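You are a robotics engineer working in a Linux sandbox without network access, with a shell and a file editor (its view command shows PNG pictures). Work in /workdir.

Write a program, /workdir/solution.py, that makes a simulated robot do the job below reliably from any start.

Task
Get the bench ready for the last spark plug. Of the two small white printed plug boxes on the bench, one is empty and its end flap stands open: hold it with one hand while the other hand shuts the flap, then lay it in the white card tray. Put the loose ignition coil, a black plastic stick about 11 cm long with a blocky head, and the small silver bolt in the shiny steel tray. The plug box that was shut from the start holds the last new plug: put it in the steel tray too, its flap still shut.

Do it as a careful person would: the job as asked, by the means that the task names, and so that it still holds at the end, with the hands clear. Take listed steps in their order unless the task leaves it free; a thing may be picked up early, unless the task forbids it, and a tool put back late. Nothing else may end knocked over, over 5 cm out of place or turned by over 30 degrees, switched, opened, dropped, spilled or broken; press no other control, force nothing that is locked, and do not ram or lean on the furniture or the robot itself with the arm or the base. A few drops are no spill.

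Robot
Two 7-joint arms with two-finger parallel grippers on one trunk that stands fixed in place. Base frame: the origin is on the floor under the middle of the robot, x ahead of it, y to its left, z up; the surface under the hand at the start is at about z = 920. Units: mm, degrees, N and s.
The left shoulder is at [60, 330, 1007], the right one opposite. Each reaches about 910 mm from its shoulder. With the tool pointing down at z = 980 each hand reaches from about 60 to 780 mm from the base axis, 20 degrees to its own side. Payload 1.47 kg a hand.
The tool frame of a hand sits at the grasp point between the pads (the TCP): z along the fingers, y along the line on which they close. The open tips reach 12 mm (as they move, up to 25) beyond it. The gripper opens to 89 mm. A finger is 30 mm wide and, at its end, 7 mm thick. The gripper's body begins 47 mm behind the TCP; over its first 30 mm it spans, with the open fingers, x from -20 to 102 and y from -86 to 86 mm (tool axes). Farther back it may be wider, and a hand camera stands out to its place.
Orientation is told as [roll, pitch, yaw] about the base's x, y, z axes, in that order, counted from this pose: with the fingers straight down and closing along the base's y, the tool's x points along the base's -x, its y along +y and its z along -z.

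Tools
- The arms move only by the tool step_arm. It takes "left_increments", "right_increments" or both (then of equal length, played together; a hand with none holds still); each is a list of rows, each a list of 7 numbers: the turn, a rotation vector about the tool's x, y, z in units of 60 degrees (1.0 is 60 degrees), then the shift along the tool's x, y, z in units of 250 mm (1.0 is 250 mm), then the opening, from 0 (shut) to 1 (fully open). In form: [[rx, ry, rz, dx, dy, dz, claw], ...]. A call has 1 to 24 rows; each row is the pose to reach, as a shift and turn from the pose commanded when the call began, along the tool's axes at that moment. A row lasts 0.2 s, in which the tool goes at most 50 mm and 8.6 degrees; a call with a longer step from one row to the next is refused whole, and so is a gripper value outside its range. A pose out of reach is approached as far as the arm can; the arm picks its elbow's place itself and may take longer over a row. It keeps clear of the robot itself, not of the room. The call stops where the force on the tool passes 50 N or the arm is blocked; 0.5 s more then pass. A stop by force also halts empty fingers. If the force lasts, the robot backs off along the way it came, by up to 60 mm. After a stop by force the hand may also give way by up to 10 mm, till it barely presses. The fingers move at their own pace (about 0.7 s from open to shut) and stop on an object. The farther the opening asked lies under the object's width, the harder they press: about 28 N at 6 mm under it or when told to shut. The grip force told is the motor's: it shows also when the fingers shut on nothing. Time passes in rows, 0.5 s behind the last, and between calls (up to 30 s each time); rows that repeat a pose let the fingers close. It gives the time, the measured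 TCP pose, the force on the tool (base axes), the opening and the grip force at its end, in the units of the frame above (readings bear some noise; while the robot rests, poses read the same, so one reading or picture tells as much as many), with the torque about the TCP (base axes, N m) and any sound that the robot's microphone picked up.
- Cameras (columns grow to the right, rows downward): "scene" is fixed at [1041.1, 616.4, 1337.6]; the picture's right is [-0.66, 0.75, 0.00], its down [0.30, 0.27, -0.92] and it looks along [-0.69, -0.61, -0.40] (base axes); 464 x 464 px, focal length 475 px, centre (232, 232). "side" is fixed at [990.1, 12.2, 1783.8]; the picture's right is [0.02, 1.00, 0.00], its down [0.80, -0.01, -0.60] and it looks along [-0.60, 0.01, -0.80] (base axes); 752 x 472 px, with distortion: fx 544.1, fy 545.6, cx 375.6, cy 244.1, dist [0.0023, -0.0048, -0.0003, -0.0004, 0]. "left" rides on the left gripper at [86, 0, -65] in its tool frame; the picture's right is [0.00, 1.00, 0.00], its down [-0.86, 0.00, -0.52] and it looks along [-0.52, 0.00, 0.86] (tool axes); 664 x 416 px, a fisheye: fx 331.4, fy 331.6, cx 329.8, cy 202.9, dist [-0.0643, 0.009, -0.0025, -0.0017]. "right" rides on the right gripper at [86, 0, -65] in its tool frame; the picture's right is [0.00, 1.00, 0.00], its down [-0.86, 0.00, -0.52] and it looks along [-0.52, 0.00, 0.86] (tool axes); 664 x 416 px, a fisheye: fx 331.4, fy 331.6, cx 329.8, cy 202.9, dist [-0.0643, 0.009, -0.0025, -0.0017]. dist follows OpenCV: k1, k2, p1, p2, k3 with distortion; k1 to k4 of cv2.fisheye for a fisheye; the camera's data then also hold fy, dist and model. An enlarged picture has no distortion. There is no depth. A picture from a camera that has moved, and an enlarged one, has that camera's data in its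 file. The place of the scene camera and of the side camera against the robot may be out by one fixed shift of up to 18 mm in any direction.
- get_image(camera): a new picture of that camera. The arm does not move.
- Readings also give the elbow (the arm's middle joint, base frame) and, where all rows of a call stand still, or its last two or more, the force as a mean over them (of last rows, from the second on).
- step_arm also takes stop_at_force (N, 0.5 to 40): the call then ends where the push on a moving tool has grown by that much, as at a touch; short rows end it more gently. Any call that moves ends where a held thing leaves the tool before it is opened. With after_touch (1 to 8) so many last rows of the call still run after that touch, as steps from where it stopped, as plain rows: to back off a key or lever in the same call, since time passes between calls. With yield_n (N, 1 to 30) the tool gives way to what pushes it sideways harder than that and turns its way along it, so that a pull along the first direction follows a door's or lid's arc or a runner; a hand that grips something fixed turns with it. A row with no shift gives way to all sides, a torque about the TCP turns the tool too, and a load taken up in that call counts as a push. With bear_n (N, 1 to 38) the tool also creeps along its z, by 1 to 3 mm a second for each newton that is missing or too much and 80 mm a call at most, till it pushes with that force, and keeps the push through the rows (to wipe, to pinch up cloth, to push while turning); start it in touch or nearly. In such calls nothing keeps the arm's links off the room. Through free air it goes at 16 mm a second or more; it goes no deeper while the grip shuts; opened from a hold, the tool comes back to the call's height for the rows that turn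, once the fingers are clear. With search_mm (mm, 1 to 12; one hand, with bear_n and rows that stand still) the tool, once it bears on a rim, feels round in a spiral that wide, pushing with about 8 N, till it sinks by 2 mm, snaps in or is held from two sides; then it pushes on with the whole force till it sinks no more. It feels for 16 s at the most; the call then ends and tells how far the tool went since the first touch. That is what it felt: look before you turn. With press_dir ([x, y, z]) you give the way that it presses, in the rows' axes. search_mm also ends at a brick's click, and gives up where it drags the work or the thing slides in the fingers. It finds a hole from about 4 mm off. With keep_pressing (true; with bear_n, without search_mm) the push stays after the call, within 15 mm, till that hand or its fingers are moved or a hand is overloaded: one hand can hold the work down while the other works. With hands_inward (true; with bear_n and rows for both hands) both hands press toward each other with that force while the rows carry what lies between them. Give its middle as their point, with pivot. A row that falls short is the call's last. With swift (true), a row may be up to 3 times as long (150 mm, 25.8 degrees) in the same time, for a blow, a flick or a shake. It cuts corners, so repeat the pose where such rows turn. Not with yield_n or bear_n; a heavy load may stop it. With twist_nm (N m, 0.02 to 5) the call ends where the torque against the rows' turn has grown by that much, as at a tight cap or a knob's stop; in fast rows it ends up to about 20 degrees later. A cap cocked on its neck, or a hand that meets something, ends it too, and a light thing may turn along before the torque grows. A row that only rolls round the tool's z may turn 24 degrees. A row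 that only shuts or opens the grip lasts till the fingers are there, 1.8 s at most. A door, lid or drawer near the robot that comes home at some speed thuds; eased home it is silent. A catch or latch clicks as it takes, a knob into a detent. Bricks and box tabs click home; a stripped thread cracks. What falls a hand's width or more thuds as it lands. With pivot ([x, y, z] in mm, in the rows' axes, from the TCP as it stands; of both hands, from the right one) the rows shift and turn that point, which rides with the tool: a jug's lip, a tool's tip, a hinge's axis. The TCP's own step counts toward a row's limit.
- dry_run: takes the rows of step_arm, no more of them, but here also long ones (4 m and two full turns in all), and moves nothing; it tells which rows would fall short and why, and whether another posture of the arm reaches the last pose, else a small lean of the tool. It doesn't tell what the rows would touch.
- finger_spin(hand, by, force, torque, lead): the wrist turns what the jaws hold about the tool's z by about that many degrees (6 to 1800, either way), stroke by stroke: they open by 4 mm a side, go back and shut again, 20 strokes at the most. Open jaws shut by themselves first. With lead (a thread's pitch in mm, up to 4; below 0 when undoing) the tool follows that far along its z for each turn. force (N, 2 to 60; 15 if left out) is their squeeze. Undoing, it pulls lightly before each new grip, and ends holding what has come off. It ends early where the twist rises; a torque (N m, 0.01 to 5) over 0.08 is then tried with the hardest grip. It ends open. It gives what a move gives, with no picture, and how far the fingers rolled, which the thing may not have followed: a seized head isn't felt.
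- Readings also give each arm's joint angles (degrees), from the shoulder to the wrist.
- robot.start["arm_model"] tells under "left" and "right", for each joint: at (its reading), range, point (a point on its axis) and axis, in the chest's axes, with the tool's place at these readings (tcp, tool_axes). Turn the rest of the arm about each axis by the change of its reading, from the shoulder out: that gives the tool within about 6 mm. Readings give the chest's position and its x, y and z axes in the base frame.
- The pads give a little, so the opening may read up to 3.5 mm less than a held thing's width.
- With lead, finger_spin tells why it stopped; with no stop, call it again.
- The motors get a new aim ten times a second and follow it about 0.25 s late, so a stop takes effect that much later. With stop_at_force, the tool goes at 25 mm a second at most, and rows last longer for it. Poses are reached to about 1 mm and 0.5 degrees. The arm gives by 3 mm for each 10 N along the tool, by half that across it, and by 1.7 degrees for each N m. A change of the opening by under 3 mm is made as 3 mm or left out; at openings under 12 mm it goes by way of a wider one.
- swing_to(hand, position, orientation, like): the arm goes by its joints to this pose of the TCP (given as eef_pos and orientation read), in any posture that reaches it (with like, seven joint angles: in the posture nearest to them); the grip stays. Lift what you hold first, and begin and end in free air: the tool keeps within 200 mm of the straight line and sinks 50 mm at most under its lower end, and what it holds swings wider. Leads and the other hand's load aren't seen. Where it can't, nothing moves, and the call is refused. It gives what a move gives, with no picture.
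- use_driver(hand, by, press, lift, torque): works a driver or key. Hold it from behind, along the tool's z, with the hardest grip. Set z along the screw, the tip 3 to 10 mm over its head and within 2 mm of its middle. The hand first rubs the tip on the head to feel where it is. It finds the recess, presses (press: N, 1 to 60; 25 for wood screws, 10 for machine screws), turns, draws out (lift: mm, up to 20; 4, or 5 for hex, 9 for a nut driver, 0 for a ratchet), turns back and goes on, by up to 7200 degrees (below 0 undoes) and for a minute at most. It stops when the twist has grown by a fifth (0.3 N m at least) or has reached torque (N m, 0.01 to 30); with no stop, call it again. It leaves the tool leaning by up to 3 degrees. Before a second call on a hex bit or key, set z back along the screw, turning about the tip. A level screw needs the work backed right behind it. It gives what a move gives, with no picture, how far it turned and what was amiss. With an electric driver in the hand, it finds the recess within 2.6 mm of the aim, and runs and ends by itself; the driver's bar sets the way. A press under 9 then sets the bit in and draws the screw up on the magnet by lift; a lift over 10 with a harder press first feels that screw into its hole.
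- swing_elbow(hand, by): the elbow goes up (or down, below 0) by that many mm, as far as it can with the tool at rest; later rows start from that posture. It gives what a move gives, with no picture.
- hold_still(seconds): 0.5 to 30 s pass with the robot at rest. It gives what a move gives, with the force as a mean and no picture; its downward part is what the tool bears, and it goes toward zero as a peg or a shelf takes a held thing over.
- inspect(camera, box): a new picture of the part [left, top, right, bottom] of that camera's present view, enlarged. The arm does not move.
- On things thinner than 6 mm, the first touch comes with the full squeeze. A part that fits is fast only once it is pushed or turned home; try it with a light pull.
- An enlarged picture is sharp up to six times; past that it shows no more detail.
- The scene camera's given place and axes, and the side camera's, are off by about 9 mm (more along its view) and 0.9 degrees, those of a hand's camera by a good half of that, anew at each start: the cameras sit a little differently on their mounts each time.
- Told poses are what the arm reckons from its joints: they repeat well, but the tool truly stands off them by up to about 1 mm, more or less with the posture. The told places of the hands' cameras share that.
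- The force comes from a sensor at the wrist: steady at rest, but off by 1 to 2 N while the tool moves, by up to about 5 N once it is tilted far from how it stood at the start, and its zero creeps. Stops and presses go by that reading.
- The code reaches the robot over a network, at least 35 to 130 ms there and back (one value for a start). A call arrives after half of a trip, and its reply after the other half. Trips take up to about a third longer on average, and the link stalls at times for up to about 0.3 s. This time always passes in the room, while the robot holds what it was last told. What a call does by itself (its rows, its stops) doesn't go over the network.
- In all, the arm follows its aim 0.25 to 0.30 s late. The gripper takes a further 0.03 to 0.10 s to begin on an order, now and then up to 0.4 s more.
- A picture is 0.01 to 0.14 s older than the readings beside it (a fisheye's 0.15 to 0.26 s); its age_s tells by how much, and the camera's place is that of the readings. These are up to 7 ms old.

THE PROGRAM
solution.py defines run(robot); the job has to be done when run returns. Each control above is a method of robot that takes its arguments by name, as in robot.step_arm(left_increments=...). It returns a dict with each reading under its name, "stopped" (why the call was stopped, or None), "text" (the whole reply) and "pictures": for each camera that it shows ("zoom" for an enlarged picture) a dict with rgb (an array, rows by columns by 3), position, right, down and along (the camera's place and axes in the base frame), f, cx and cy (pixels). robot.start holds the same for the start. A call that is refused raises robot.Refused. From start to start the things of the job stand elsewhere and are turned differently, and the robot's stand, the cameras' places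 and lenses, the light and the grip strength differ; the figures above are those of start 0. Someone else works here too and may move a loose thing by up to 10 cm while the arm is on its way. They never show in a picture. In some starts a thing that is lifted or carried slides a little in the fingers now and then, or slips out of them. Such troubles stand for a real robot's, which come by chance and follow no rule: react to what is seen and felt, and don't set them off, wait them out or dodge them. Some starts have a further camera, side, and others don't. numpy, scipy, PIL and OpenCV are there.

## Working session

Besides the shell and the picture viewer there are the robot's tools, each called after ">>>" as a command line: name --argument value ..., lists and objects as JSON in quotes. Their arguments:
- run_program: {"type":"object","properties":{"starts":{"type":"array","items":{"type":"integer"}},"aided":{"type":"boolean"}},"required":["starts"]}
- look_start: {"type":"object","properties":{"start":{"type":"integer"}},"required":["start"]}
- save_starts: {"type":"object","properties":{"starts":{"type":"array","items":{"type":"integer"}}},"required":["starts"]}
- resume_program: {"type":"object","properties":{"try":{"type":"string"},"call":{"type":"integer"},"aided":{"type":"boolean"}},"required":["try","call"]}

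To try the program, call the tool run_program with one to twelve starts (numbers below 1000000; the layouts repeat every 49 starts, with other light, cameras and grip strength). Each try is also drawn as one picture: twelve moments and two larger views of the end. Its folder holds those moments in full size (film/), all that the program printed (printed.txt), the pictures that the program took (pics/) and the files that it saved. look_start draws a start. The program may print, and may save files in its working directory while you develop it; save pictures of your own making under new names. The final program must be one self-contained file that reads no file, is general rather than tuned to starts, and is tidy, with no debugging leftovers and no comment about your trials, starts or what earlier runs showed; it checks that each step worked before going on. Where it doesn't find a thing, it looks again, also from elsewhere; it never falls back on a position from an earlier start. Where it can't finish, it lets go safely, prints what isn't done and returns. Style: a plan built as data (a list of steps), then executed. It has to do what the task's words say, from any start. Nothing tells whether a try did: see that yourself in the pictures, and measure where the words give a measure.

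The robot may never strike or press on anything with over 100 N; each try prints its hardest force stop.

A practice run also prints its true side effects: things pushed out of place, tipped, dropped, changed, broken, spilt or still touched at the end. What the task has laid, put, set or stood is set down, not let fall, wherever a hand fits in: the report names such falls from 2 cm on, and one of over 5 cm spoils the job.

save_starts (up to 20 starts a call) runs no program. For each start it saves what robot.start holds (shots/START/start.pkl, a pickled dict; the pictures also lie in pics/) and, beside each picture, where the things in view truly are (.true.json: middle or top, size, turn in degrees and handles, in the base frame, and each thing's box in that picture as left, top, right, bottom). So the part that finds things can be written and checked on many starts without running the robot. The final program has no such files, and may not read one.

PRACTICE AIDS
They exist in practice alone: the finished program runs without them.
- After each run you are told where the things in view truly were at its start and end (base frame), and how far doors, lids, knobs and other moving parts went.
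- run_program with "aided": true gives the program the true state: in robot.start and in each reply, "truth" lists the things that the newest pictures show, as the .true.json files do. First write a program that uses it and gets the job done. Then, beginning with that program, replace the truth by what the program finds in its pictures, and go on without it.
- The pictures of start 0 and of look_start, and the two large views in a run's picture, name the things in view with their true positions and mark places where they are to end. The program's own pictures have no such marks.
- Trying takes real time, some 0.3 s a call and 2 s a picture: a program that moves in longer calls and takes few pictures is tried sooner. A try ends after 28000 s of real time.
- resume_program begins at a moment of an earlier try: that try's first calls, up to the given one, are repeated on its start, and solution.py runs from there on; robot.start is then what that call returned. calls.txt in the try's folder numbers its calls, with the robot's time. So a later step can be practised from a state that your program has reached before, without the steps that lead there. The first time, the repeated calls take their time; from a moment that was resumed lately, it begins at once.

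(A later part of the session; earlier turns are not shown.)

>>> run_program --starts '[175,177,178,5003,20417,77120,130555,264018,399871,512340,700009,918273]'

```text
start 175: the program ran to its end; ended at 290 s after 150 calls; force stops 0; side effects: none; picture: runs/026_start175/film.png
truly, at the start (base frame, mm): number 1 plug box middle [662.0, -400.0, 932.0], turned 82.0 degrees; end flap middle [670.0, -340.0, 953.0], turned to 130.0 degrees (shut 0.0, open 170.0); white card tray middle [289.0, -77.0, 935.0], turned -73.0 degrees; coil bolt middle [305.0, 103.0, 925.0], turned -90.0 degrees; steel parts tray middle [513.0, 40.0, 932.0], turned -85.0 degrees; ignition coil middle [707.0, 289.0, 932.0], turned -82.0 degrees; number 3 plug box middle [650.0, -200.0, 932.0], turned -90.0 degrees; cardboard plug sleeve middle [473.0, -130.0, 927.0], turned -80.0 degrees; blue rag middle [544.0, -585.0, 926.0], its own corners [[473.0, -727.0, 923.0], [478.0, -726.0, 929.0], [479.0, -445.0, 929.0], [475.0, -446.0, 923.0]], 53% lying open; old number 1 spark plug middle [646.0, 116.0, 927.0], turned 113.0 degrees; old number 2 spark plug middle [660.0, 61.0, 927.0], turned 96.0 degrees; vice jaw middle [192.0, -1000.0, 990.0], slid to 0.0 (shut 0.0, open 80.0); cardboard plug sleeve middle [514.0, -204.0, 927.0], turned -150.0 degrees; vice screw bar middle [118.0, -1000.0, 966.0], turned to 0.0 degrees (shut 0.0, open 200.0)
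truly, at the end (base frame, mm): number 1 plug box middle [291.0, -81.0, 936.0], turned -74.0 degrees; end flap middle [305.0, -130.0, 936.0], turned to 0.0 degrees (shut 0.0, open 170.0); white card tray middle [289.0, -77.0, 935.0], turned -73.0 degrees; coil bolt middle [550.0, -4.0, 929.0], turned -119.0 degrees; steel parts tray middle [513.0, 40.0, 932.0], turned -85.0 degrees; ignition coil middle [502.0, 23.0, 936.0], turned -85.0 degrees; number 3 plug box middle [533.0, 58.0, 936.0], turned 95.0 degrees; blue rag middle [544.0, -585.0, 926.0], its own corners [[473.0, -727.0, 923.0], [478.0, -726.0, 929.0], [479.0, -445.0, 929.0], [475.0, -446.0, 923.0]], 53% lying open; red screwdriver middle [585.0, 515.0, 933.0], turned -31.0 degrees; short extension bar middle [615.0, 679.0, 928.0], turned -90.0 degrees
truly, parts that move: end flap turns from 0 (shut) to 170 (open) degrees: 130 at the start, 0 to 130 on the way, 0 at the end; vice jaw slides from 0 (shut) to 80 (open) mm: 0 at the start, 0 to 0 on the way, 0 at the end; vice screw bar turns from 0 (shut) to 200 (open) degrees: 0 at the start, 0 to 0 on the way, 0 at the end; end flap turns from 0 (shut) to 170 (open) degrees: 130 at the start, 130 to 130 on the way, 130 at the end; end flap turns from 0 (shut) to 170 (open) degrees: 0 at the start, 0 to 0 on the way, 0 at the end; blue ratchet reverse lever turns from -25 (shut) to 25 (open) degrees: 25 at the start, 25 to 25 on the way, 25 at the end; blue ratchet square drive turns from 0 (shut) to 360 (open) degrees: 0 at the start, 0 to 0 on the way, 0 at the end; end flap turns from 0 (shut) to 170 (open) degrees: 130 at the start, 130 to 130 on the way, 130 at the end
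Trying to shut the flap of the empty box: the empty box is no longer where it was.
The bench is ready.

start 177: the program ran to its end; ended at 281 s after 154 calls; force stops 0; side effects: none; picture: runs/026_start177/film.png
truly, at the start (base frame, mm): number 1 plug box middle [423.0, -322.0, 932.0], turned 52.0 degrees; end flap middle [460.0, -275.0, 953.0], turned to 130.0 degrees (shut 0.0, open 170.0); white card tray middle [426.0, -184.0, 935.0], turned 170.0 degrees; coil bolt middle [355.0, 153.0, 925.0], turned -90.0 degrees; steel parts tray middle [488.0, 93.0, 932.0], turned -177.0 degrees; ignition coil middle [757.0, 339.0, 932.0], turned -82.0 degrees; number 3 plug box middle [700.0, -150.0, 932.0], turned -90.0 degrees; cardboard plug sleeve middle [523.0, -80.0, 927.0], turned -80.0 degrees; cardboard plug sleeve middle [564.0, -154.0, 927.0], turned -150.0 degrees; old number 1 spark plug middle [696.0, 166.0, 927.0], turned 113.0 degrees; old number 2 spark plug middle [710.0, 111.0, 927.0], turned 96.0 degrees
truly, at the end (base frame, mm): number 1 plug box middle [423.0, -184.0, 936.0], turned 170.0 degrees; end flap middle [373.0, -175.0, 936.0], turned to 0.0 degrees (shut 0.0, open 170.0); white card tray middle [426.0, -184.0, 935.0], turned 170.0 degrees; coil bolt middle [443.0, 57.0, 929.0], turned 150.0 degrees; steel parts tray middle [488.0, 93.0, 932.0], turned -177.0 degrees; ignition coil middle [474.0, 104.0, 936.0], turned -177.0 degrees; number 3 plug box middle [505.0, 73.0, 936.0], turned 3.0 degrees; blue rag middle [594.0, -535.0, 926.0], its own corners [[523.0, -677.0, 923.0], [528.0, -676.0, 929.0], [530.0, -395.0, 929.0], [525.0, -396.0, 923.0]], 53% lying open; red screwdriver middle [635.0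, 565.0, 933.0], turned -31.0 degrees
truly, parts that move: end flap turns from 0 (shut) to 170 (open) degrees: 130 at the start, 0 to 130 on the way, 0 at the end; blue ratchet square drive turns from 0 (shut) to 360 (open) degrees: 0 at the start, 0 to 0 on the way, 0 at the end; end flap turns from 0 (shut) to 170 (open) degrees: 130 at the start, 130 to 130 on the way, 130 at the end; end flap turns from 0 (shut) to 170 (open) degrees: 0 at the start, 0 to 0 on the way, 0 at the end; blue ratchet reverse lever turns from -25 (shut) to 25 (open) degrees: 25 at the start, 25 to 25 on the way, 25 at the end; end flap turns from 0 (shut) to 170 (open) degrees: 130 at the start, 130 to 130 on the way, 130 at the end; end flap turns from 0 (shut) to 170 (open) degrees: 130 at the start, 130 to 130 on the way, 130 at the end; end flap turns from 0 (shut) to 170 (open) degrees: 130 at the start, 130 to 130 on the way, 130 at the end
Trying to put the coil in the steel tray: the coil is not between the fingers.
The bench is ready.

start 178: the program ran to its end; ended at 270 s after 139 calls; force stops 0; side effects: none; picture: runs/026_start178/film.png
truly, at the start (base frame, mm): number 1 plug box middle [463.0, -252.0, 932.0], turned 135.0 degrees; end flap middle [420.0, -209.0, 953.0], turned to 130.0 degrees (shut 0.0, open 170.0); white card tray middle [310.0, 45.0, 935.0], turned -115.0 degrees; coil bolt middle [355.0, 153.0, 925.0], turned -90.0 degrees; steel parts tray middle [550.0, 58.0, 932.0], turned 10.0 degrees; ignition coil middle [757.0, 339.0, 932.0], turned -82.0 degrees; number 3 plug box middle [700.0, -150.0, 932.0], turned -90.0 degrees; cardboard plug sleeve middle [523.0, -80.0, 927.0], turned -80.0 degrees; old number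 1 spark plug middle [696.0, 166.0, 927.0], turned 113.0 degrees; cardboard plug sleeve middle [564.0, -154.0, 927.0], turned -150.0 degrees; old number 2 spark plug middle [710.0, 111.0, 927.0], turned 96.0 degrees
truly, at the end (base frame, mm): number 1 plug box middle [309.0, 42.0, 936.0], turned -114.0 degrees; end flap middle [288.0, -4.0, 936.0], turned to 0.0 degrees (shut 0.0, open 170.0); white card tray middle [310.0, 45.0, 935.0], turned -115.0 degrees; coil bolt middle [510.0, 18.0, 929.0], turned 154.0 degrees; steel parts tray middle [550.0, 58.0, 932.0], turned 10.0 degrees; ignition coil middle [537.0, 65.0, 936.0], turned -170.0 degrees; number 3 plug box middle [569.0, 39.0, 936.0], turned 9.0 degrees; blue rag middle [594.0, -535.0, 926.0], its own corners [[523.0, -677.0, 923.0], [528.0, -676.0, 929.0], [530.0, -395.0, 929.0], [525.0, -396.0, 923.0]], 53% lying open; red screwdriver middle [635.0, 565.0, 933.0], turned -31.0 degrees
truly, parts that move: end flap turns from 0 (shut) to 170 (open) degrees: 130 at the start, 0 to 130 on the way, 0 at the end; blue ratchet square drive turns from 0 (shut) to 360 (open) degrees: 0 at the start, 0 to 0 on the way, 0 at the end; end flap turns from 0 (shut) to 170 (open) degrees: 130 at the start, 130 to 130 on the way, 130 at the end; end flap turns from 0 (shut) to 170 (open) degrees: 0 at the start, 0 to 0 on the way, 0 at the end; blue ratchet reverse lever turns from -25 (shut) to 25 (open) degrees: 25 at the start, 25 to 25 on the way, 25 at the end; end flap turns from 0 (shut) to 170 (open) degrees: 130 at the start, 130 to 130 on the way, 130 at the end; end flap turns from 0 (shut) to 170 (open) degrees: 130 at the start, 130 to 130 on the way, 130 at the end; end flap turns from 0 (shut) to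 170 (open) degrees: 130 at the start, 11.5 to 130 on the way, 11.5 at the end
The bench is ready.

start 5003: the program ran to its end; ended at 291 s after 155 calls; force stops 0; side effects: none; picture: runs/026_start5003/film.png
truly, at the start (base frame, mm): number 1 plug box middle [469.0, -271.0, 932.0], turned -111.0 degrees; end flap middle [448.0, -328.0, 953.0], turned to 130.0 degrees (shut 0.0, open 170.0); white card tray middle [384.0, 23.0, 935.0], turned -95.0 degrees; coil bolt middle [355.0, 204.0, 925.0], turned -90.0 degrees; steel parts tray middle [401.0, 422.0, 932.0], turned 119.0 degrees; ignition coil middle [757.0, 389.0, 932.0], turned -82.0 degrees; number 3 plug box middle [700.0, -100.0, 932.0], turned -90.0 degrees; cardboard plug sleeve middle [523.0, -30.0, 927.0], turned -80.0 degrees; cardboard plug sleeve middle [564.0, -104.0, 927.0], turned -150.0 degrees; old number 1 spark plug middle [696.0, 216.0, 927.0], turned 113.0 degrees; end flap middle [700.0, -150.0, 932.0], turned to 0.0 degrees (shut 0.0, open 170.0); old number 2 spark plug middle [710.0, 161.0, 927.0], turned 96.0 degrees
truly, at the end (base frame, mm): number 1 plug box middle [384.0, 21.0, 936.0], turned -95.0 degrees; end flap middle [379.0, -29.0, 936.0], turned to 0.0 degrees (shut 0.0, open 170.0); white card tray middle [384.0, 23.0, 935.0], turned -95.0 degrees; coil bolt middle [452.0, 397.0, 929.0], turned -96.0 degrees; steel parts tray middle [401.0, 422.0, 932.0], turned 119.0 degrees; ignition coil middle [396.0, 403.0, 936.0], turned -63.0 degrees; number 3 plug box middle [411.0, 446.0, 936.0], turned -61.0 degrees; end flap middle [435.0, 402.0, 936.0], turned to 0.0 degrees (shut 0.0, open 170.0); blue rag middle [595.0, -485.0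, 926.0], its own corners [[523.0, -627.0, 923.0], [528.0, -626.0, 929.0], [530.0, -345.0, 929.0], [526.0, -346.0, 923.0]], 53% lying open; red screwdriver middle [635.0, 615.0, 933.0], turned -31.0 degrees
truly, parts that move: end flap turns from 0 (shut) to 170 (open) degrees: 130 at the start, 130 to 130 on the way, 130 at the end; end flap turns from 0 (shut) to 170 (open) degrees: 0 at the start, 0 to 0 on the way, 0 at the end; end flap turns from 0 (shut) to 170 (open) degrees: 130 at the start, 0 to 130 on the way, 0 at the end; blue ratchet square drive turns from 0 (shut) to 360 (open) degrees: 0 at the start, 0 to 0 on the way, 0 at the end; blue ratchet reverse lever turns from -25 (shut) to 25 (open) degrees: 25 at the start, 25 to 25 on the way, 25 at the end; end flap turns from 0 (shut) to 170 (open) degrees: 130 at the start, 130 to 130 on the way, 130 at the end; end flap turns from 0 (shut) to 170 (open) degrees: 130 at the start, 130 to 130 on the way, 130 at the end; end flap turns from 0 (shut) to 170 (open) degrees: 128.9 at the start, 128.9 to 128.9 on the way, 128.9 at the end
Trying to shut the flap of the empty box: the empty box is not between the fingers.
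The bench is ready.

start 20417: the program ran to its end; ended at 764 s after 396 calls; force stops 0; side effects: none; picture: runs/026_start20417/film.png
truly, at the start (base frame, mm): number 1 plug box middle [701.0, -274.0, 932.0], turned -150.0 degrees; end flap middle [649.0, -304.0, 953.0], turned to 130.0 degrees (shut 0.0, open 170.0); white card tray middle [435.0, -135.0, 935.0], turned 63.0 degrees; coil bolt middle [405.0, 154.0, 925.0], turned -90.0 degrees; steel parts tray middle [370.0, 279.0, 932.0], turned -165.0 degrees; ignition coil middle [807.0, 339.0, 932.0], turned -82.0 degrees; number 3 plug box middle [750.0, -150.0, 932.0], turned -90.0 degrees; cardboard plug sleeve middle [573.0, -80.0, 927.0], turned -80.0 degrees; cardboard plug sleeve middle [614.0, -154.0, 927.0], turned -150.0 degrees; old number 1 spark plug middle [746.0, 166.0, 927.0], turned 113.0 degrees
truly, at the end (base frame, mm): number 1 plug box middle [432.0, -139.0, 936.0], turned 63.0 degrees; end flap middle [441.0, -76.0, 936.0], turned to 128.1 degrees (shut 0.0, open 170.0); white card tray middle [435.0, -135.0, 935.0], turned 63.0 degrees; coil bolt middle [408.0, 322.0, 929.0], turned -17.0 degrees; steel parts tray middle [370.0, 279.0, 932.0], turned -165.0 degrees; ignition coil middle [388.0, 272.0, 936.0], turned 15.0 degrees; number 3 plug box middle [350.0, 295.0, 936.0], turned -165.0 degrees; end flap middle [301.0, 282.0, 936.0], turned to 0.0 degrees (shut 0.0, open 170.0); blue rag middle [645.0, -535.0, 926.0], its own corners [[573.0, -677.0, 923.0], [578.0, -676.0, 929.0], [580.0, -395.0, 929.0], [576.0, -396.0, 923.0]], 53% lying open
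truly, parts that move: end flap turns from 0 (shut) to 170 (open) degrees: 130 at the start, 127.9 to 130 on the way, 128.1 at the end; end flap turns from 0 (shut) to 170 (open) degrees: 130 at the start, 130 to 130 on the way, 130 at the end; end flap turns from 0 (shut) to 170 (open) degrees: 0 at the start, 0 to 0 on the way, 0 at the end; blue ratchet reverse lever turns from -25 (shut) to 25 (open) degrees: 25 at the start, 25 to 25 on the way, 25 at the end; blue ratchet square drive turns from 0 (shut) to 360 (open) degrees: 0 at the start, 0 to 0 on the way, 0 at the end; end flap turns from 0 (shut) to 170 (open) degrees: 130 at the start, 130 to 130 on the way, 130 at the end; end flap turns from 0 (shut) to 170 (open) degrees: 127.9 at the start, 127.9 to 127.9 on the way, 127.9 at the end; end flap turns from 0 (shut) to 170 (open) degrees: 127.9 at the start, 127.9 to 127.9 on the way, 127.9 at the end
Trying to shut the flap of the empty box: the empty box is not between the fingers.
Trying to shut the flap of the empty box: the right arm stopped (stopped in row 1 (right hand): the held thing left the tool; the commanded pose is now the measured one).
Trying to shut the flap of the empty box: the empty box is no longer where it was.
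Trying to shut the flap of the empty box: the flap still stands open.
Trying to shut the flap of the empty box: the empty box is not between the fingers.
Trying to shut the flap of the empty box: the flap still stands open.
Trying to shut the flap of the empty box: the flap still stands open.
Trying to shut the flap of the empty box: the flap still stands open.
Trying to shut the flap of the empty box: the flap still stands open.
Trying to shut the flap of the empty box: the flap still stands open.
Trying to shut the flap of the empty box: the flap still stands open.
Trying to shut the flap of the empty box: the flap still stands open.
Not done: shut the flap of the empty box.

start 77120: the program ran to its end; ended at 261 s after 141 calls; force stops 0; side effects: none; picture: runs/026_start77120/film.png
truly, at the start (base frame, mm): number 1 plug box middle [501.0, -262.0, 932.0], turned -96.0 degrees; end flap middle [494.0, -322.0, 953.0], turned to 130.0 degrees (shut 0.0, open 170.0); white card tray middle [378.0, -131.0, 935.0], turned 153.0 degrees; coil bolt middle [405.0, 203.0, 925.0], turned -90.0 degrees; steel parts tray middle [564.0, 246.0, 932.0], turned 28.0 degrees; ignition coil middle [807.0, 389.0, 932.0], turned -82.0 degrees; number 3 plug box middle [750.0, -100.0, 932.0], turned -90.0 degrees; cardboard plug sleeve middle [573.0, -30.0, 927.0], turned -80.0 degrees; cardboard plug sleeve middle [614.0, -104.0, 927.0], turned -150.0 degrees
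truly, at the end (base frame, mm): number 1 plug box middle [375.0, -130.0, 936.0], turned 153.0 degrees; end flap middle [331.0, -107.0, 936.0], turned to 0.0 degrees (shut 0.0, open 170.0); white card tray middle [378.0, -131.0, 935.0], turned 153.0 degrees; coil bolt middle [537.0, 195.0, 929.0], turned 174.0 degrees; steel parts tray middle [564.0, 246.0, 932.0], turned 28.0 degrees; ignition coil middle [549.0, 254.0, 936.0], turned -152.0 degrees; number 3 plug box middle [589.0, 234.0, 936.0], turned -152.0 degrees; blue rag middle [644.0, -485.0, 926.0], its own corners [[573.0, -627.0, 923.0], [578.0, -626.0, 929.0], [580.0, -345.0, 929.0], [576.0, -346.0, 923.0]], 53% lying open
truly, parts that move: end flap turns from 0 (shut) to 170 (open) degrees: 130 at the start, 0 to 130 on the way, 0 at the end; blue ratchet square drive turns from 0 (shut) to 360 (open) degrees: 0 at the start, 0 to 0 on the way, 0 at the end; blue ratchet reverse lever turns from -25 (shut) to 25 (open) degrees: 25 at the start, 25 to 25 on the way, 25 at the end; end flap turns from 0 (shut) to 170 (open) degrees: 130 at the start, 130 to 130 on the way, 130 at the end; end flap turns from 0 (shut) to 170 (open) degrees: 0 at the start, 0 to 0 on the way, 0 at the end; end flap turns from 0 (shut) to 170 (open) degrees: 130 at the start, 130 to 130 on the way, 130 at the end; end flap turns from 0 (shut) to 170 (open) degrees: 130 at the start, 130 to 130 on the way, 130 at the end; end flap turns from 0 (shut) to 170 (open) degrees: 130 at the start, 130 to 130 on the way, 130 at the end
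The bench is ready.

start 130555: the program ran to its end; ended at 279 s after 142 calls; force stops 0; side effects: none; picture: runs/026_start130555/film.png
truly, at the start (base frame, mm): number 1 plug box middle [689.0, -126.0, 932.0], turned -95.0 degrees; end flap middle [683.0, -186.0, 953.0], turned to 130.0 degrees (shut 0.0, open 170.0); white card tray middle [350.0, -298.0, 935.0], turned 50.0 degrees; coil bolt middle [405.0, 103.0, 925.0], turned -90.0 degrees; steel parts tray middle [411.0, 200.0, 932.0], turned -178.0 degrees; ignition coil middle [807.0, 289.0, 932.0], turned -82.0 degrees; number 3 plug box middle [750.0, -200.0, 932.0], turned -90.0 degrees; cardboard plug sleeve middle [573.0, -130.0, 927.0], turned -80.0 degrees; cardboard plug sleeve middle [614.0, -204.0, 927.0], turned -150.0 degrees
truly, at the end (base frame, mm): number 1 plug box middle [349.0, -300.0, 936.0], turned -130.0 degrees; end flap middle [317.0, -339.0, 936.0], turned to 0.0 degrees (shut 0.0, open 170.0); white card tray middle [350.0, -298.0, 935.0], turned 50.0 degrees; coil bolt middle [365.0, 167.0, 929.0], turned 148.0 degrees; steel parts tray middle [411.0, 200.0, 932.0], turned -178.0 degrees; ignition coil middle [398.0, 211.0, 936.0], turned -176.0 degrees; number 3 plug box middle [426.0, 180.0, 936.0], turned 2.0 degrees; blue rag middle [644.0, -585.0, 926.0], its own corners [[573.0, -727.0, 923.0], [578.0, -726.0, 929.0], [579.0, -445.0, 929.0], [575.0, -446.0, 923.0]], 53% lying open
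truly, parts that move: end flap turns from 0 (shut) to 170 (open) degrees: 130 at the start, 0 to 130 on the way, 0 at the end; end flap turns from 0 (shut) to 170 (open) degrees: 130 at the start, 130 to 130 on the way, 130 at the end; end flap turns from 0 (shut) to 170 (open) degrees: 0 at the start, 0 to 0 on the way, 0 at the end; blue ratchet reverse lever turns from -25 (shut) to 25 (open) degrees: 25 at the start, 25 to 25 on the way, 25 at the end; blue ratchet square drive turns from 0 (shut) to 360 (open) degrees: 0 at the start, 0 to 0 on the way, 0 at the end; end flap turns from 0 (shut) to 170 (open) degrees: 130 at the start, 130 to 130 on the way, 130 at the end; end flap turns from 0 (shut) to 170 (open) degrees: 130 at the start, 130 to 130 on the way, 130 at the end; end flap turns from 0 (shut) to 170 (open) degrees: 130 at the start, 130 to 130 on the way, 130 at the end
The bench is ready.

start 264018: the program ran to its end; ended at 270 s after 139 calls; force stops 0; side effects: none; picture: runs/026_start264018/film.png
truly, at the start (base frame, mm): number 1 plug box middle [655.0, -240.0, 932.0], turned 120.0 degrees; end flap middle [625.0, -188.0, 953.0], turned to 130.0 degrees (shut 0.0, open 170.0); white card tray middle [309.0, -218.0, 935.0], turned 43.0 degrees; coil bolt middle [305.0, 203.0, 925.0], turned -90.0 degrees; steel parts tray middle [483.0, 297.0, 932.0], turned -176.0 degrees; ignition coil middle [707.0, 389.0, 932.0], turned -82.0 degrees; number 3 plug box middle [650.0, -100.0, 932.0], turned -90.0 degrees; blue rag middle [544.0, -485.0, 926.0], its own corners [[473.0, -627.0, 923.0], [478.0, -626.0, 929.0], [480.0, -345.0, 929.0], [476.0, -346.0, 923.0]], 53% lying open; cardboard plug sleeve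 middle [473.0, -30.0, 927.0], turned -80.0 degrees; vice jaw middle [192.0, -900.0, 990.0], slid to 0.0 (shut 0.0, open 80.0); old number 1 spark plug middle [646.0, 216.0, 927.0], turned 113.0 degrees; vice screw bar middle [118.0, -900.0, 966.0], turned to 0.0 degrees (shut 0.0, open 200.0); old number 2 spark plug middle [660.0, 161.0, 927.0], turned 96.0 degrees; cardboard plug sleeve middle [514.0, -104.0, 927.0], turned -150.0 degrees; safety goggles middle [560.0, -920.0, 957.0], turned -75.0 degrees; wire brush middle [700.0, -520.0, 940.0], turned -78.0 degrees
truly, at the end (base frame, mm): number 1 plug box middle [306.0, -222.0, 936.0], turned -137.0 degrees; end flap middle [270.0, -257.0, 936.0], turned to 0.0 degrees (shut 0.0, open 170.0); white card tray middle [309.0, -218.0, 935.0], turned 43.0 degrees; coil bolt middle [440.0, 260.0, 929.0], turned 153.0 degrees; steel parts tray middle [483.0, 296.0, 932.0], turned -176.0 degrees; ignition coil middle [472.0, 307.0, 936.0], turned -176.0 degrees; number 3 plug box middle [496.0, 275.0, 936.0], turned 4.0 degrees; blue rag middle [544.0, -485.0, 926.0], its own corners [[473.0, -627.0, 923.0], [478.0, -626.0, 929.0], [480.0, -345.0, 929.0], [476.0, -346.0, 923.0]], 53% lying open; red screwdriver middle [585.0, 615.0, 933.0], turned -31.0 degrees; end flap middle [547.0, 279.0, 936.0], turned to 0.0 degrees (shut 0.0, open 170.0)
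truly, parts that move: end flap turns from 0 (shut) to 170 (open) degrees: 130 at the start, 0 to 130 on the way, 0 at the end; vice jaw slides from 0 (shut) to 80 (open) mm: 0 at the start, 0 to 0 on the way, 0 at the end; vice screw bar turns from 0 (shut) to 200 (open) degrees: 0 at the start, 0 to 0 on the way, 0 at the end; blue ratchet square drive turns from 0 (shut) to 360 (open) degrees: 0 at the start, 0 to 0 on the way, 0 at the end; blue ratchet reverse lever turns from -25 (shut) to 25 (open) degrees: 25 at the start, 25 to 25 on the way, 25 at the end; end flap turns from 0 (shut) to 170 (open) degrees: 130 at the start, 130 to 130 on the way, 130 at the end; end flap turns from 0 (shut) to 170 (open) degrees: 0 at the start, 0 to 0 on the way, 0 at the end; end flap turns from 0 (shut) to 170 (open) degrees: 130 at the start, 130 to 130 on the way, 130 at the end
The bench is ready.

start 399871: the program ran to its end; ended at 275 s after 140 calls; force stops 0; side effects: none; picture: runs/026_start399871/film.png
truly, at the start (base frame, mm): number 1 plug box middle [463.0, -252.0, 932.0], turned 135.0 degrees; end flap middle [420.0, -209.0, 953.0], turned to 130.0 degrees (shut 0.0, open 170.0); white card tray middle [310.0, 45.0, 935.0], turned -115.0 degrees; coil bolt middle [355.0, 154.0, 925.0], turned -90.0 degrees; steel parts tray middle [550.0, 58.0, 932.0], turned 10.0 degrees; ignition coil middle [757.0, 339.0, 932.0], turned -82.0 degrees; number 3 plug box middle [700.0, -150.0, 932.0], turned -90.0 degrees; cardboard plug sleeve middle [523.0, -80.0, 927.0], turned -80.0 degrees; cardboard plug sleeve middle [564.0, -154.0, 927.0], turned -150.0 degrees; old number 1 spark plug middle [696.0, 166.0, 927.0], turned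 113.0 degrees; old number 2 spark plug middle [710.0, 111.0, 927.0], turned 96.0 degrees
truly, at the end (base frame, mm): number 1 plug box middle [310.0, 43.0, 936.0], turned -115.0 degrees; end flap middle [289.0, -2.0, 936.0], turned to 0.0 degrees (shut 0.0, open 170.0); white card tray middle [310.0, 45.0, 935.0], turned -115.0 degrees; coil bolt middle [509.0, 18.0, 929.0], turned 157.0 degrees; steel parts tray middle [550.0, 58.0, 932.0], turned 10.0 degrees; ignition coil middle [537.0, 68.0, 936.0], turned -171.0 degrees; number 3 plug box middle [568.0, 39.0, 936.0], turned 10.0 degrees; blue rag middle [595.0, -535.0, 926.0], its own corners [[523.0, -677.0, 923.0], [528.0, -676.0, 929.0], [530.0, -395.0, 929.0], [526.0, -396.0, 923.0]], 53% lying open; red screwdriver middle [635.0, 565.0, 933.0], turned -31.0 degrees
truly, parts that move: end flap turns from 0 (shut) to 170 (open) degrees: 130 at the start, 0 to 130 on the way, 0 at the end; blue ratchet square drive turns from 0 (shut) to 360 (open) degrees: 0 at the start, 0 to 0 on the way, 0 at the end; end flap turns from 0 (shut) to 170 (open) degrees: 130 at the start, 130 to 130 on the way, 130 at the end; end flap turns from 0 (shut) to 170 (open) degrees: 0 at the start, 0 to 0 on the way, 0 at the end; blue ratchet reverse lever turns from -25 (shut) to 25 (open) degrees: 25 at the start, 25 to 25 on the way, 25 at the end; end flap turns from 0 (shut) to 170 (open) degrees: 130 at the start, 130 to 130 on the way, 130 at the end; end flap turns from 0 (shut) to 170 (open) degrees: 130 at the start, 18.6 to 130 on the way, 18.6 at the end; end flap turns from 0 (shut) to 170 (open) degrees: -0 at the start, -0 to -0 on the way, -0 at the end
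The bench is ready.

start 512340: the program ran to its end; ended at 304 s after 156 calls; force stops 0; side effects: none; picture: runs/026_start512340/film.png
truly, at the start (base frame, mm): number 1 plug box middle [464.0, -214.0, 932.0], turned -2.0 degrees; end flap middle [524.0, -216.0, 953.0], turned to 130.0 degrees (shut 0.0, open 170.0); white card tray middle [378.0, -39.0, 935.0], turned -162.0 degrees; coil bolt middle [355.0, 153.0, 925.0], turned -90.0 degrees; steel parts tray middle [507.0, 190.0, 932.0], turned -174.0 degrees; ignition coil middle [757.0, 339.0, 932.0], turned -82.0 degrees; number 3 plug box middle [700.0, -150.0, 932.0], turned -90.0 degrees; cardboard plug sleeve middle [523.0, -80.0, 927.0], turned -80.0 degrees; cardboard plug sleeve middle [564.0, -154.0, 927.0], turned -150.0 degrees; old number 1 spark plug middle [696.0, 166.0, 927.0], turned 113.0 degrees; old number 2 spark plug middle [710.0, 111.0, 927.0], turned 96.0 degrees; end flap middle [700.0, -201.0, 932.0], turned to 0.0 degrees (shut 0.0, open 170.0)
truly, at the end (base frame, mm): number 1 plug box middle [376.0, -39.0, 936.0], turned -162.0 degrees; end flap middle [328.0, -55.0, 936.0], turned to 0.0 degrees (shut 0.0, open 170.0); white card tray middle [378.0, -39.0, 935.0], turned -162.0 degrees; coil bolt middle [550.0, 227.0, 929.0], turned -27.0 degrees; steel parts tray middle [507.0, 190.0, 932.0], turned -174.0 degrees; ignition coil middle [523.0, 179.0, 936.0], turned 6.0 degrees; number 3 plug box middle [490.0, 209.0, 936.0], turned -174.0 degrees; blue rag middle [594.0, -535.0, 926.0], its own corners [[523.0, -677.0, 923.0], [528.0, -676.0, 929.0], [530.0, -395.0, 929.0], [525.0, -396.0, 923.0]], 53% lying open; end flap middle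 [440.0, 204.0, 936.0], turned to 0.0 degrees (shut 0.0, open 170.0); red screwdriver middle [635.0, 565.0, 933.0], turned -31.0 degrees
truly, parts that move: end flap turns from 0 (shut) to 170 (open) degrees: 130 at the start, 130 to 130 on the way, 130 at the end; end flap turns from 0 (shut) to 170 (open) degrees: 0 at the start, 0 to 0 on the way, 0 at the end; end flap turns from 0 (shut) to 170 (open) degrees: 130 at the start, 0 to 130 on the way, 0 at the end; blue ratchet square drive turns from 0 (shut) to 360 (open) degrees: 0 at the start, 0 to 0 on the way, 0 at the end; blue ratchet reverse lever turns from -25 (shut) to 25 (open) degrees: 25 at the start, 25 to 25 on the way, 25 at the end; end flap turns from 0 (shut) to 170 (open) degrees: 130 at the start, 130 to 130 on the way, 130 at the end; end flap turns from 0 (shut) to 170 (open) degrees: 129.9 at the start, 129.9 to 129.9 on the way, 129.9 at the end; end flap turns from 0 (shut) to 170 (open) degrees: 129.9 at the start, 129.9 to 129.9 on the way, 129.9 at the end
Trying to shut the flap of the empty box: the empty box is not between the fingers.
The bench is ready.

start 700009: the program ran to its end; ended at 319 s after 175 calls; force stops 0; side effects: none; picture: runs/026_start700009/film.png
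truly, at the start (base frame, mm): number 1 plug box middle [652.0, -177.0, 932.0], turned 14.0 degrees; end flap middle [711.0, -162.0, 953.0], turned to 130.0 degrees (shut 0.0, open 170.0); white card tray middle [415.0, -214.0, 935.0], turned 178.0 degrees; coil bolt middle [405.0, 204.0, 925.0], turned -90.0 degrees; steel parts tray middle [597.0, 244.0, 932.0], turned -92.0 degrees; ignition coil middle [807.0, 389.0, 932.0], turned -82.0 degrees; number 3 plug box middle [750.0, -100.0, 932.0], turned -90.0 degrees; cardboard plug sleeve middle [573.0, -30.0, 927.0], turned -80.0 degrees; cardboard plug sleeve middle [614.0, -104.0, 927.0], turned -150.0 degrees
truly, at the end (base frame, mm): number 1 plug box middle [412.0, -215.0, 936.0], turned 178.0 degrees; end flap middle [362.0, -213.0, 936.0], turned to 0.0 degrees (shut 0.0, open 170.0); white card tray middle [415.0, -214.0, 935.0], turned 178.0 degrees; coil bolt middle [629.0, 195.0, 929.0], turned -126.0 degrees; steel parts tray middle [597.0, 244.0, 932.0], turned -92.0 degrees; ignition coil middle [586.0, 232.0, 936.0], turned -90.0 degrees; number 3 plug box middle [618.0, 259.0, 936.0], turned -92.0 degrees; blue rag middle [645.0, -485.0, 926.0], its own corners [[573.0, -627.0, 923.0], [578.0, -626.0, 929.0], [580.0, -345.0, 929.0], [576.0, -346.0, 923.0]], 53% lying open
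truly, parts that move: end flap turns from 0 (shut) to 170 (open) degrees: 130 at the start, 0 to 130 on the way, 0 at the end; blue ratchet square drive turns from 0 (shut) to 360 (open) degrees: 0 at the start, 0 to 0 on the way, 0 at the end; blue ratchet reverse lever turns from -25 (shut) to 25 (open) degrees: 25 at the start, 25 to 25 on the way, 25 at the end; end flap turns from 0 (shut) to 170 (open) degrees: 130 at the start, 130 to 130 on the way, 130 at the end; end flap turns from 0 (shut) to 170 (open) degrees: 0 at the start, 0 to 0 on the way, 0 at the end; end flap turns from 0 (shut) to 170 (open) degrees: 130 at the start, 130 to 130 on the way, 130 at the end; end flap turns from 0 (shut) to 170 (open) degrees: 130 at the start, 130 to 130 on the way, 130 at the end; end flap turns from 0 (shut) to 170 (open) degrees: 130 at the start, 130 to 130 on the way, 130 at the end
Trying to shut the flap of the empty box: the empty box is no longer where it was.
Trying to put the full box in the steel tray: the fingers hold something wider than the full box.
Trying to put the full box in the steel tray: the full box is not between the fingers.
The bench is ready.

start 918273: the program ran to its end; ended at 286 s after 153 calls; force stops 0; side effects: none; picture: runs/026_start918273/film.png
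truly, at the start (base frame, mm): number 1 plug box middle [403.0, -326.0, 932.0], turned 142.0 degrees; end flap middle [355.0, -289.0, 953.0], turned to 130.0 degrees (shut 0.0, open 170.0); white card tray middle [305.0, -175.0, 935.0], turned 176.0 degrees; coil bolt middle [305.0, 103.0, 925.0], turned -90.0 degrees; steel parts tray middle [490.0, 261.0, 932.0], turned -89.0 degrees; ignition coil middle [707.0, 289.0, 932.0], turned -82.0 degrees; number 3 plug box middle [650.0, -200.0, 932.0], turned -90.0 degrees; old number 1 spark plug middle [646.0, 116.0, 927.0], turned 113.0 degrees; old number 2 spark plug middle [660.0, 61.0, 927.0], turned 96.0 degrees; cardboard plug sleeve middle [473.0, -130.0, 927.0], turned -80.0 degrees; cardboard plug sleeve middle [514.0, -204.0, 927.0], turned -150.0 degrees; blue T-handle plug wrench middle [810.0, 63.0, 928.0], turned 94.0 degrees; blue ratchet reverse lever middle [740.0, -153.0, 937.0], turned to 25.0 degrees (shut -25.0, open 25.0); blue ratchet square drive middle [766.0, -131.0, 936.0], turned to 0.0 degrees (shut 0.0, open 360.0); end flap middle [650.0, -250.0, 932.0], turned to 0.0 degrees (shut 0.0, open 170.0)
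truly, at the end (base frame, mm): number 1 plug box middle [304.0, -176.0, 936.0], turned 176.0 degrees; end flap middle [254.0, -172.0, 936.0], turned to 0.0 degrees (shut 0.0, open 170.0); white card tray middle [305.0, -175.0, 935.0], turned 176.0 degrees; coil bolt middle [524.0, 215.0, 929.0], turned -123.0 degrees; steel parts tray middle [490.0, 261.0, 932.0], turned -89.0 degrees; ignition coil middle [478.0, 247.0, 936.0], turned -89.0 degrees; number 3 plug box middle [511.0, 277.0, 936.0], turned -89.0 degrees; blue rag middle [544.0, -585.0, 926.0], its own corners [[473.0, -727.0, 923.0], [478.0, -726.0, 929.0], [479.0, -445.0, 929.0], [475.0, -446.0, 923.0]], 53% lying open; red screwdriver middle [585.0, 515.0, 933.0], turned -31.0 degrees; end flap middle [512.0, 227.0, 936.0], turned to 0.0 degrees (shut 0.0, open 170.0); short extension bar middle [615.0, 679.0, 928.0], turned -90.0 degrees
truly, parts that move: end flap turns from 0 (shut) to 170 (open) degrees: 130 at the start, 130 to 130 on the way, 130 at the end; blue ratchet reverse lever turns from -25 (shut) to 25 (open) degrees: 25 at the start, 25 to 25 on the way, 25 at the end; blue ratchet square drive turns from 0 (shut) to 360 (open) degrees: 0 at the start, 0 to 0 on the way, 0 at the end; end flap turns from 0 (shut) to 170 (open) degrees: 0 at the start, 0 to 0 on the way, 0 at the end; end flap turns from 0 (shut) to 170 (open) degrees: 130 at the start, 0 to 130 on the way, 0 at the end; end flap turns from 0 (shut) to 170 (open) degrees: 130 at the start, 130 to 130 on the way, 130 at the end; end flap turns from 0 (shut) to 170 (open) degrees: 130 at the start, 13.3 to 130 on the way, 13.3 at the end; end flap turns from 0 (shut) to 170 (open) degrees: -0 at the start, -0 to -0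 on the way, -0 at the end
Trying to lay the empty box in the card tray: the empty box is not between the fingers.
The bench is ready.
```

View /workdir/runs/026_start20417/film.png

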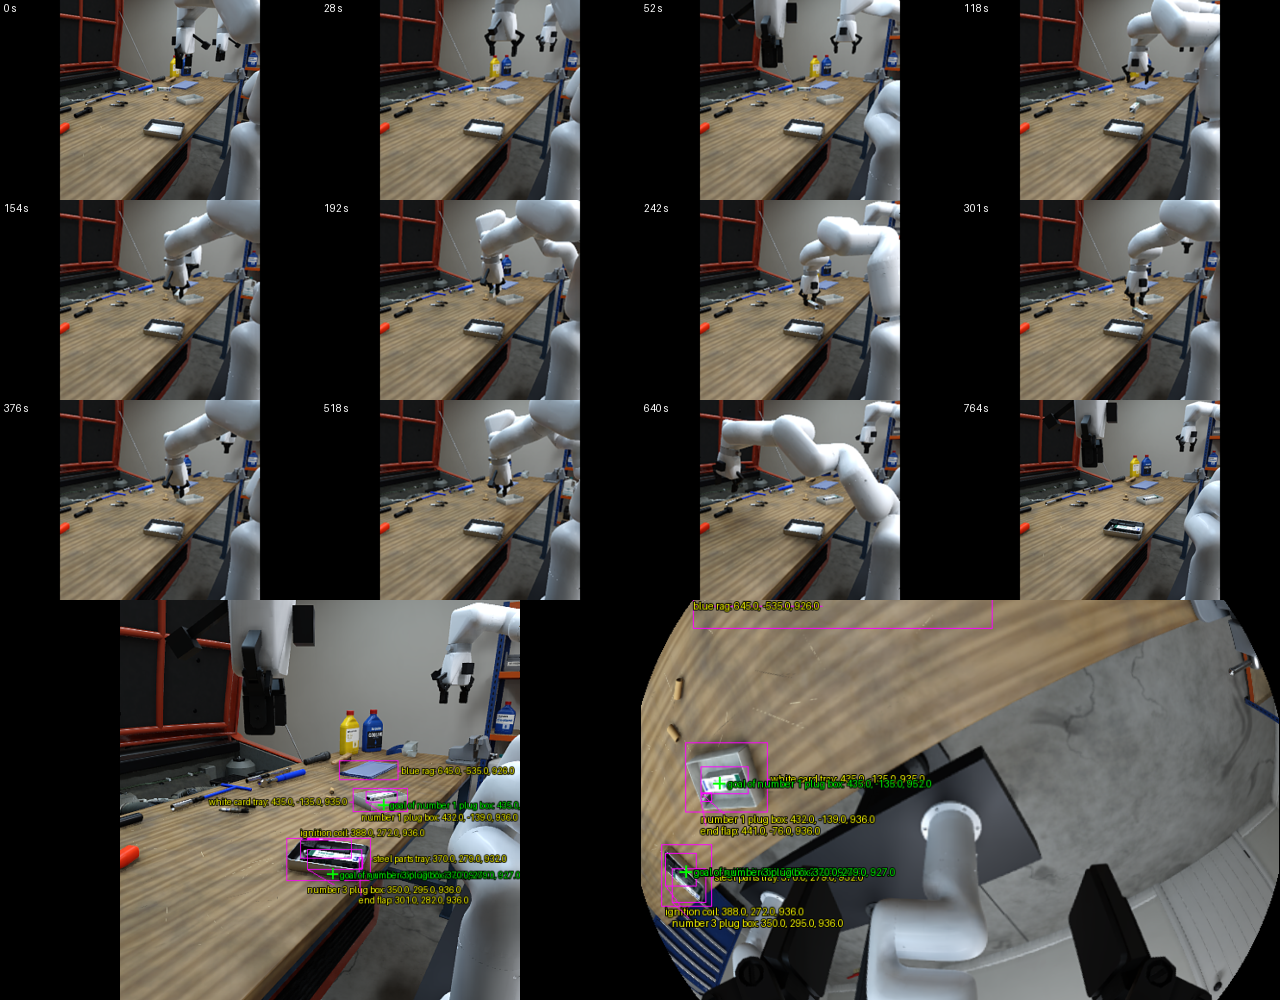

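```bash
cd /workdir && ls src dev; wc -l src/*; ls runs/026_start20417 runs/026_start20417/pics | head -150; cat dev/build.sh
```

```text
dev:
L
base.py
beside.py
bolt.py
build.sh
collect.py
data.py
debug.py
e1.py
e2.py
e3.py
ev.py
ev2.py
ev3.py
ev4.py
ev5.py
held.py
hold2.py
ident.py
inject.py
kin0.py
lab.py
mont.py
pack.py
plantest.py
rolled.py
roomimg.py
shine.py
still.py
sub.py
sum4.py
t1.py
tab.py
unused.py
vw.py

src:
00_head.py
10_view.py
20_shapes.py
30_find.py
40_arm.py
50_plan.py
60_job.py
70_run.py
  136 src/00_head.py
  185 src/10_view.py
  180 src/20_shapes.py
  279 src/30_find.py
  240 src/40_arm.py
  242 src/50_plan.py
  497 src/60_job.py
   46 src/70_run.py
 1805 total
runs/026_start20417:
calls.txt
film
film.png
pics
printed.txt
solution.py

runs/026_start20417/pics:
000_left.json
000_left.png
000_right.json
000_right.png
000_scene.json
000_scene.png
000_side.json
000_side.png
005_left.json
005_left.png
008_left.json
008_left.png
012_left.json
012_left.png
016_left.json
016_left.png
020_left.json
020_left.png
025_right.json
025_right.png
028_right.json
028_right.png
032_right.json
032_right.png
036_right.json
036_right.png
040_right.json
040_right.png
044_right.json
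044_right.png
048_right.json
048_right.png
060_right.json
060_right.png
064_right.json
064_right.png
070_left.json
070_left.png
076_left.json
076_left.png
079_left.json
079_left.png
091_right.json
091_right.png
099_right.json
099_right.png
106_left.json
106_left.png
108_left.json
108_left.png
111_left.json
111_left.png
121_right.json
121_right.png
128_right.json
128_right.png
141_left.json
141_left.png
143_left.json
143_left.png
146_left.json
146_left.png
157_right.json
157_right.png
164_right.json
164_right.png
176_left.json
176_left.png
178_left.json
178_left.png
182_left.json
182_left.png
192_right.json
192_right.png
198_right.json
198_right.png
211_left.json
211_left.png
213_left.json
213_left.png
216_left.json
216_left.png
226_right.json
226_right.png
232_right.json
232_right.png
245_left.json
245_left.png
247_left.json
247_left.png
250_left.json
250_left.png
260_right.json
260_right.png
266_right.json
266_right.png
278_left.json
278_left.png
280_left.json
280_left.png
283_left.json
283_left.png
293_right.json
293_right.png
300_right.json
300_right.png
311_left.json
311_left.png
314_left.json
314_left.png
317_left.json
317_left.png
326_right.json
326_right.png
333_right.json
333_right.png
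344_left.json
344_left.png
347_left.json
347_left.png
350_left.json
350_left.png
357_left.json
357_left.png
365_left.json
365_left.png
369_left.json
369_left.png
372_left.json
372_left.png
379_left.json
379_left.png
387_left.json
387_left.png
391_left.json
391_left.png
394_left.json
394_left.png
401_left.json
401_left.png
408_left.json
#!/bin/bash
cd /workdir; cat src/*.py > solution.py; [ "$1" = final ] || cat dev/debug.py >> solution.py; [ -n "$2" ] && cat "$2" >> solution.py; python3 -m py_compile solution.py && wc -l solution.py
```

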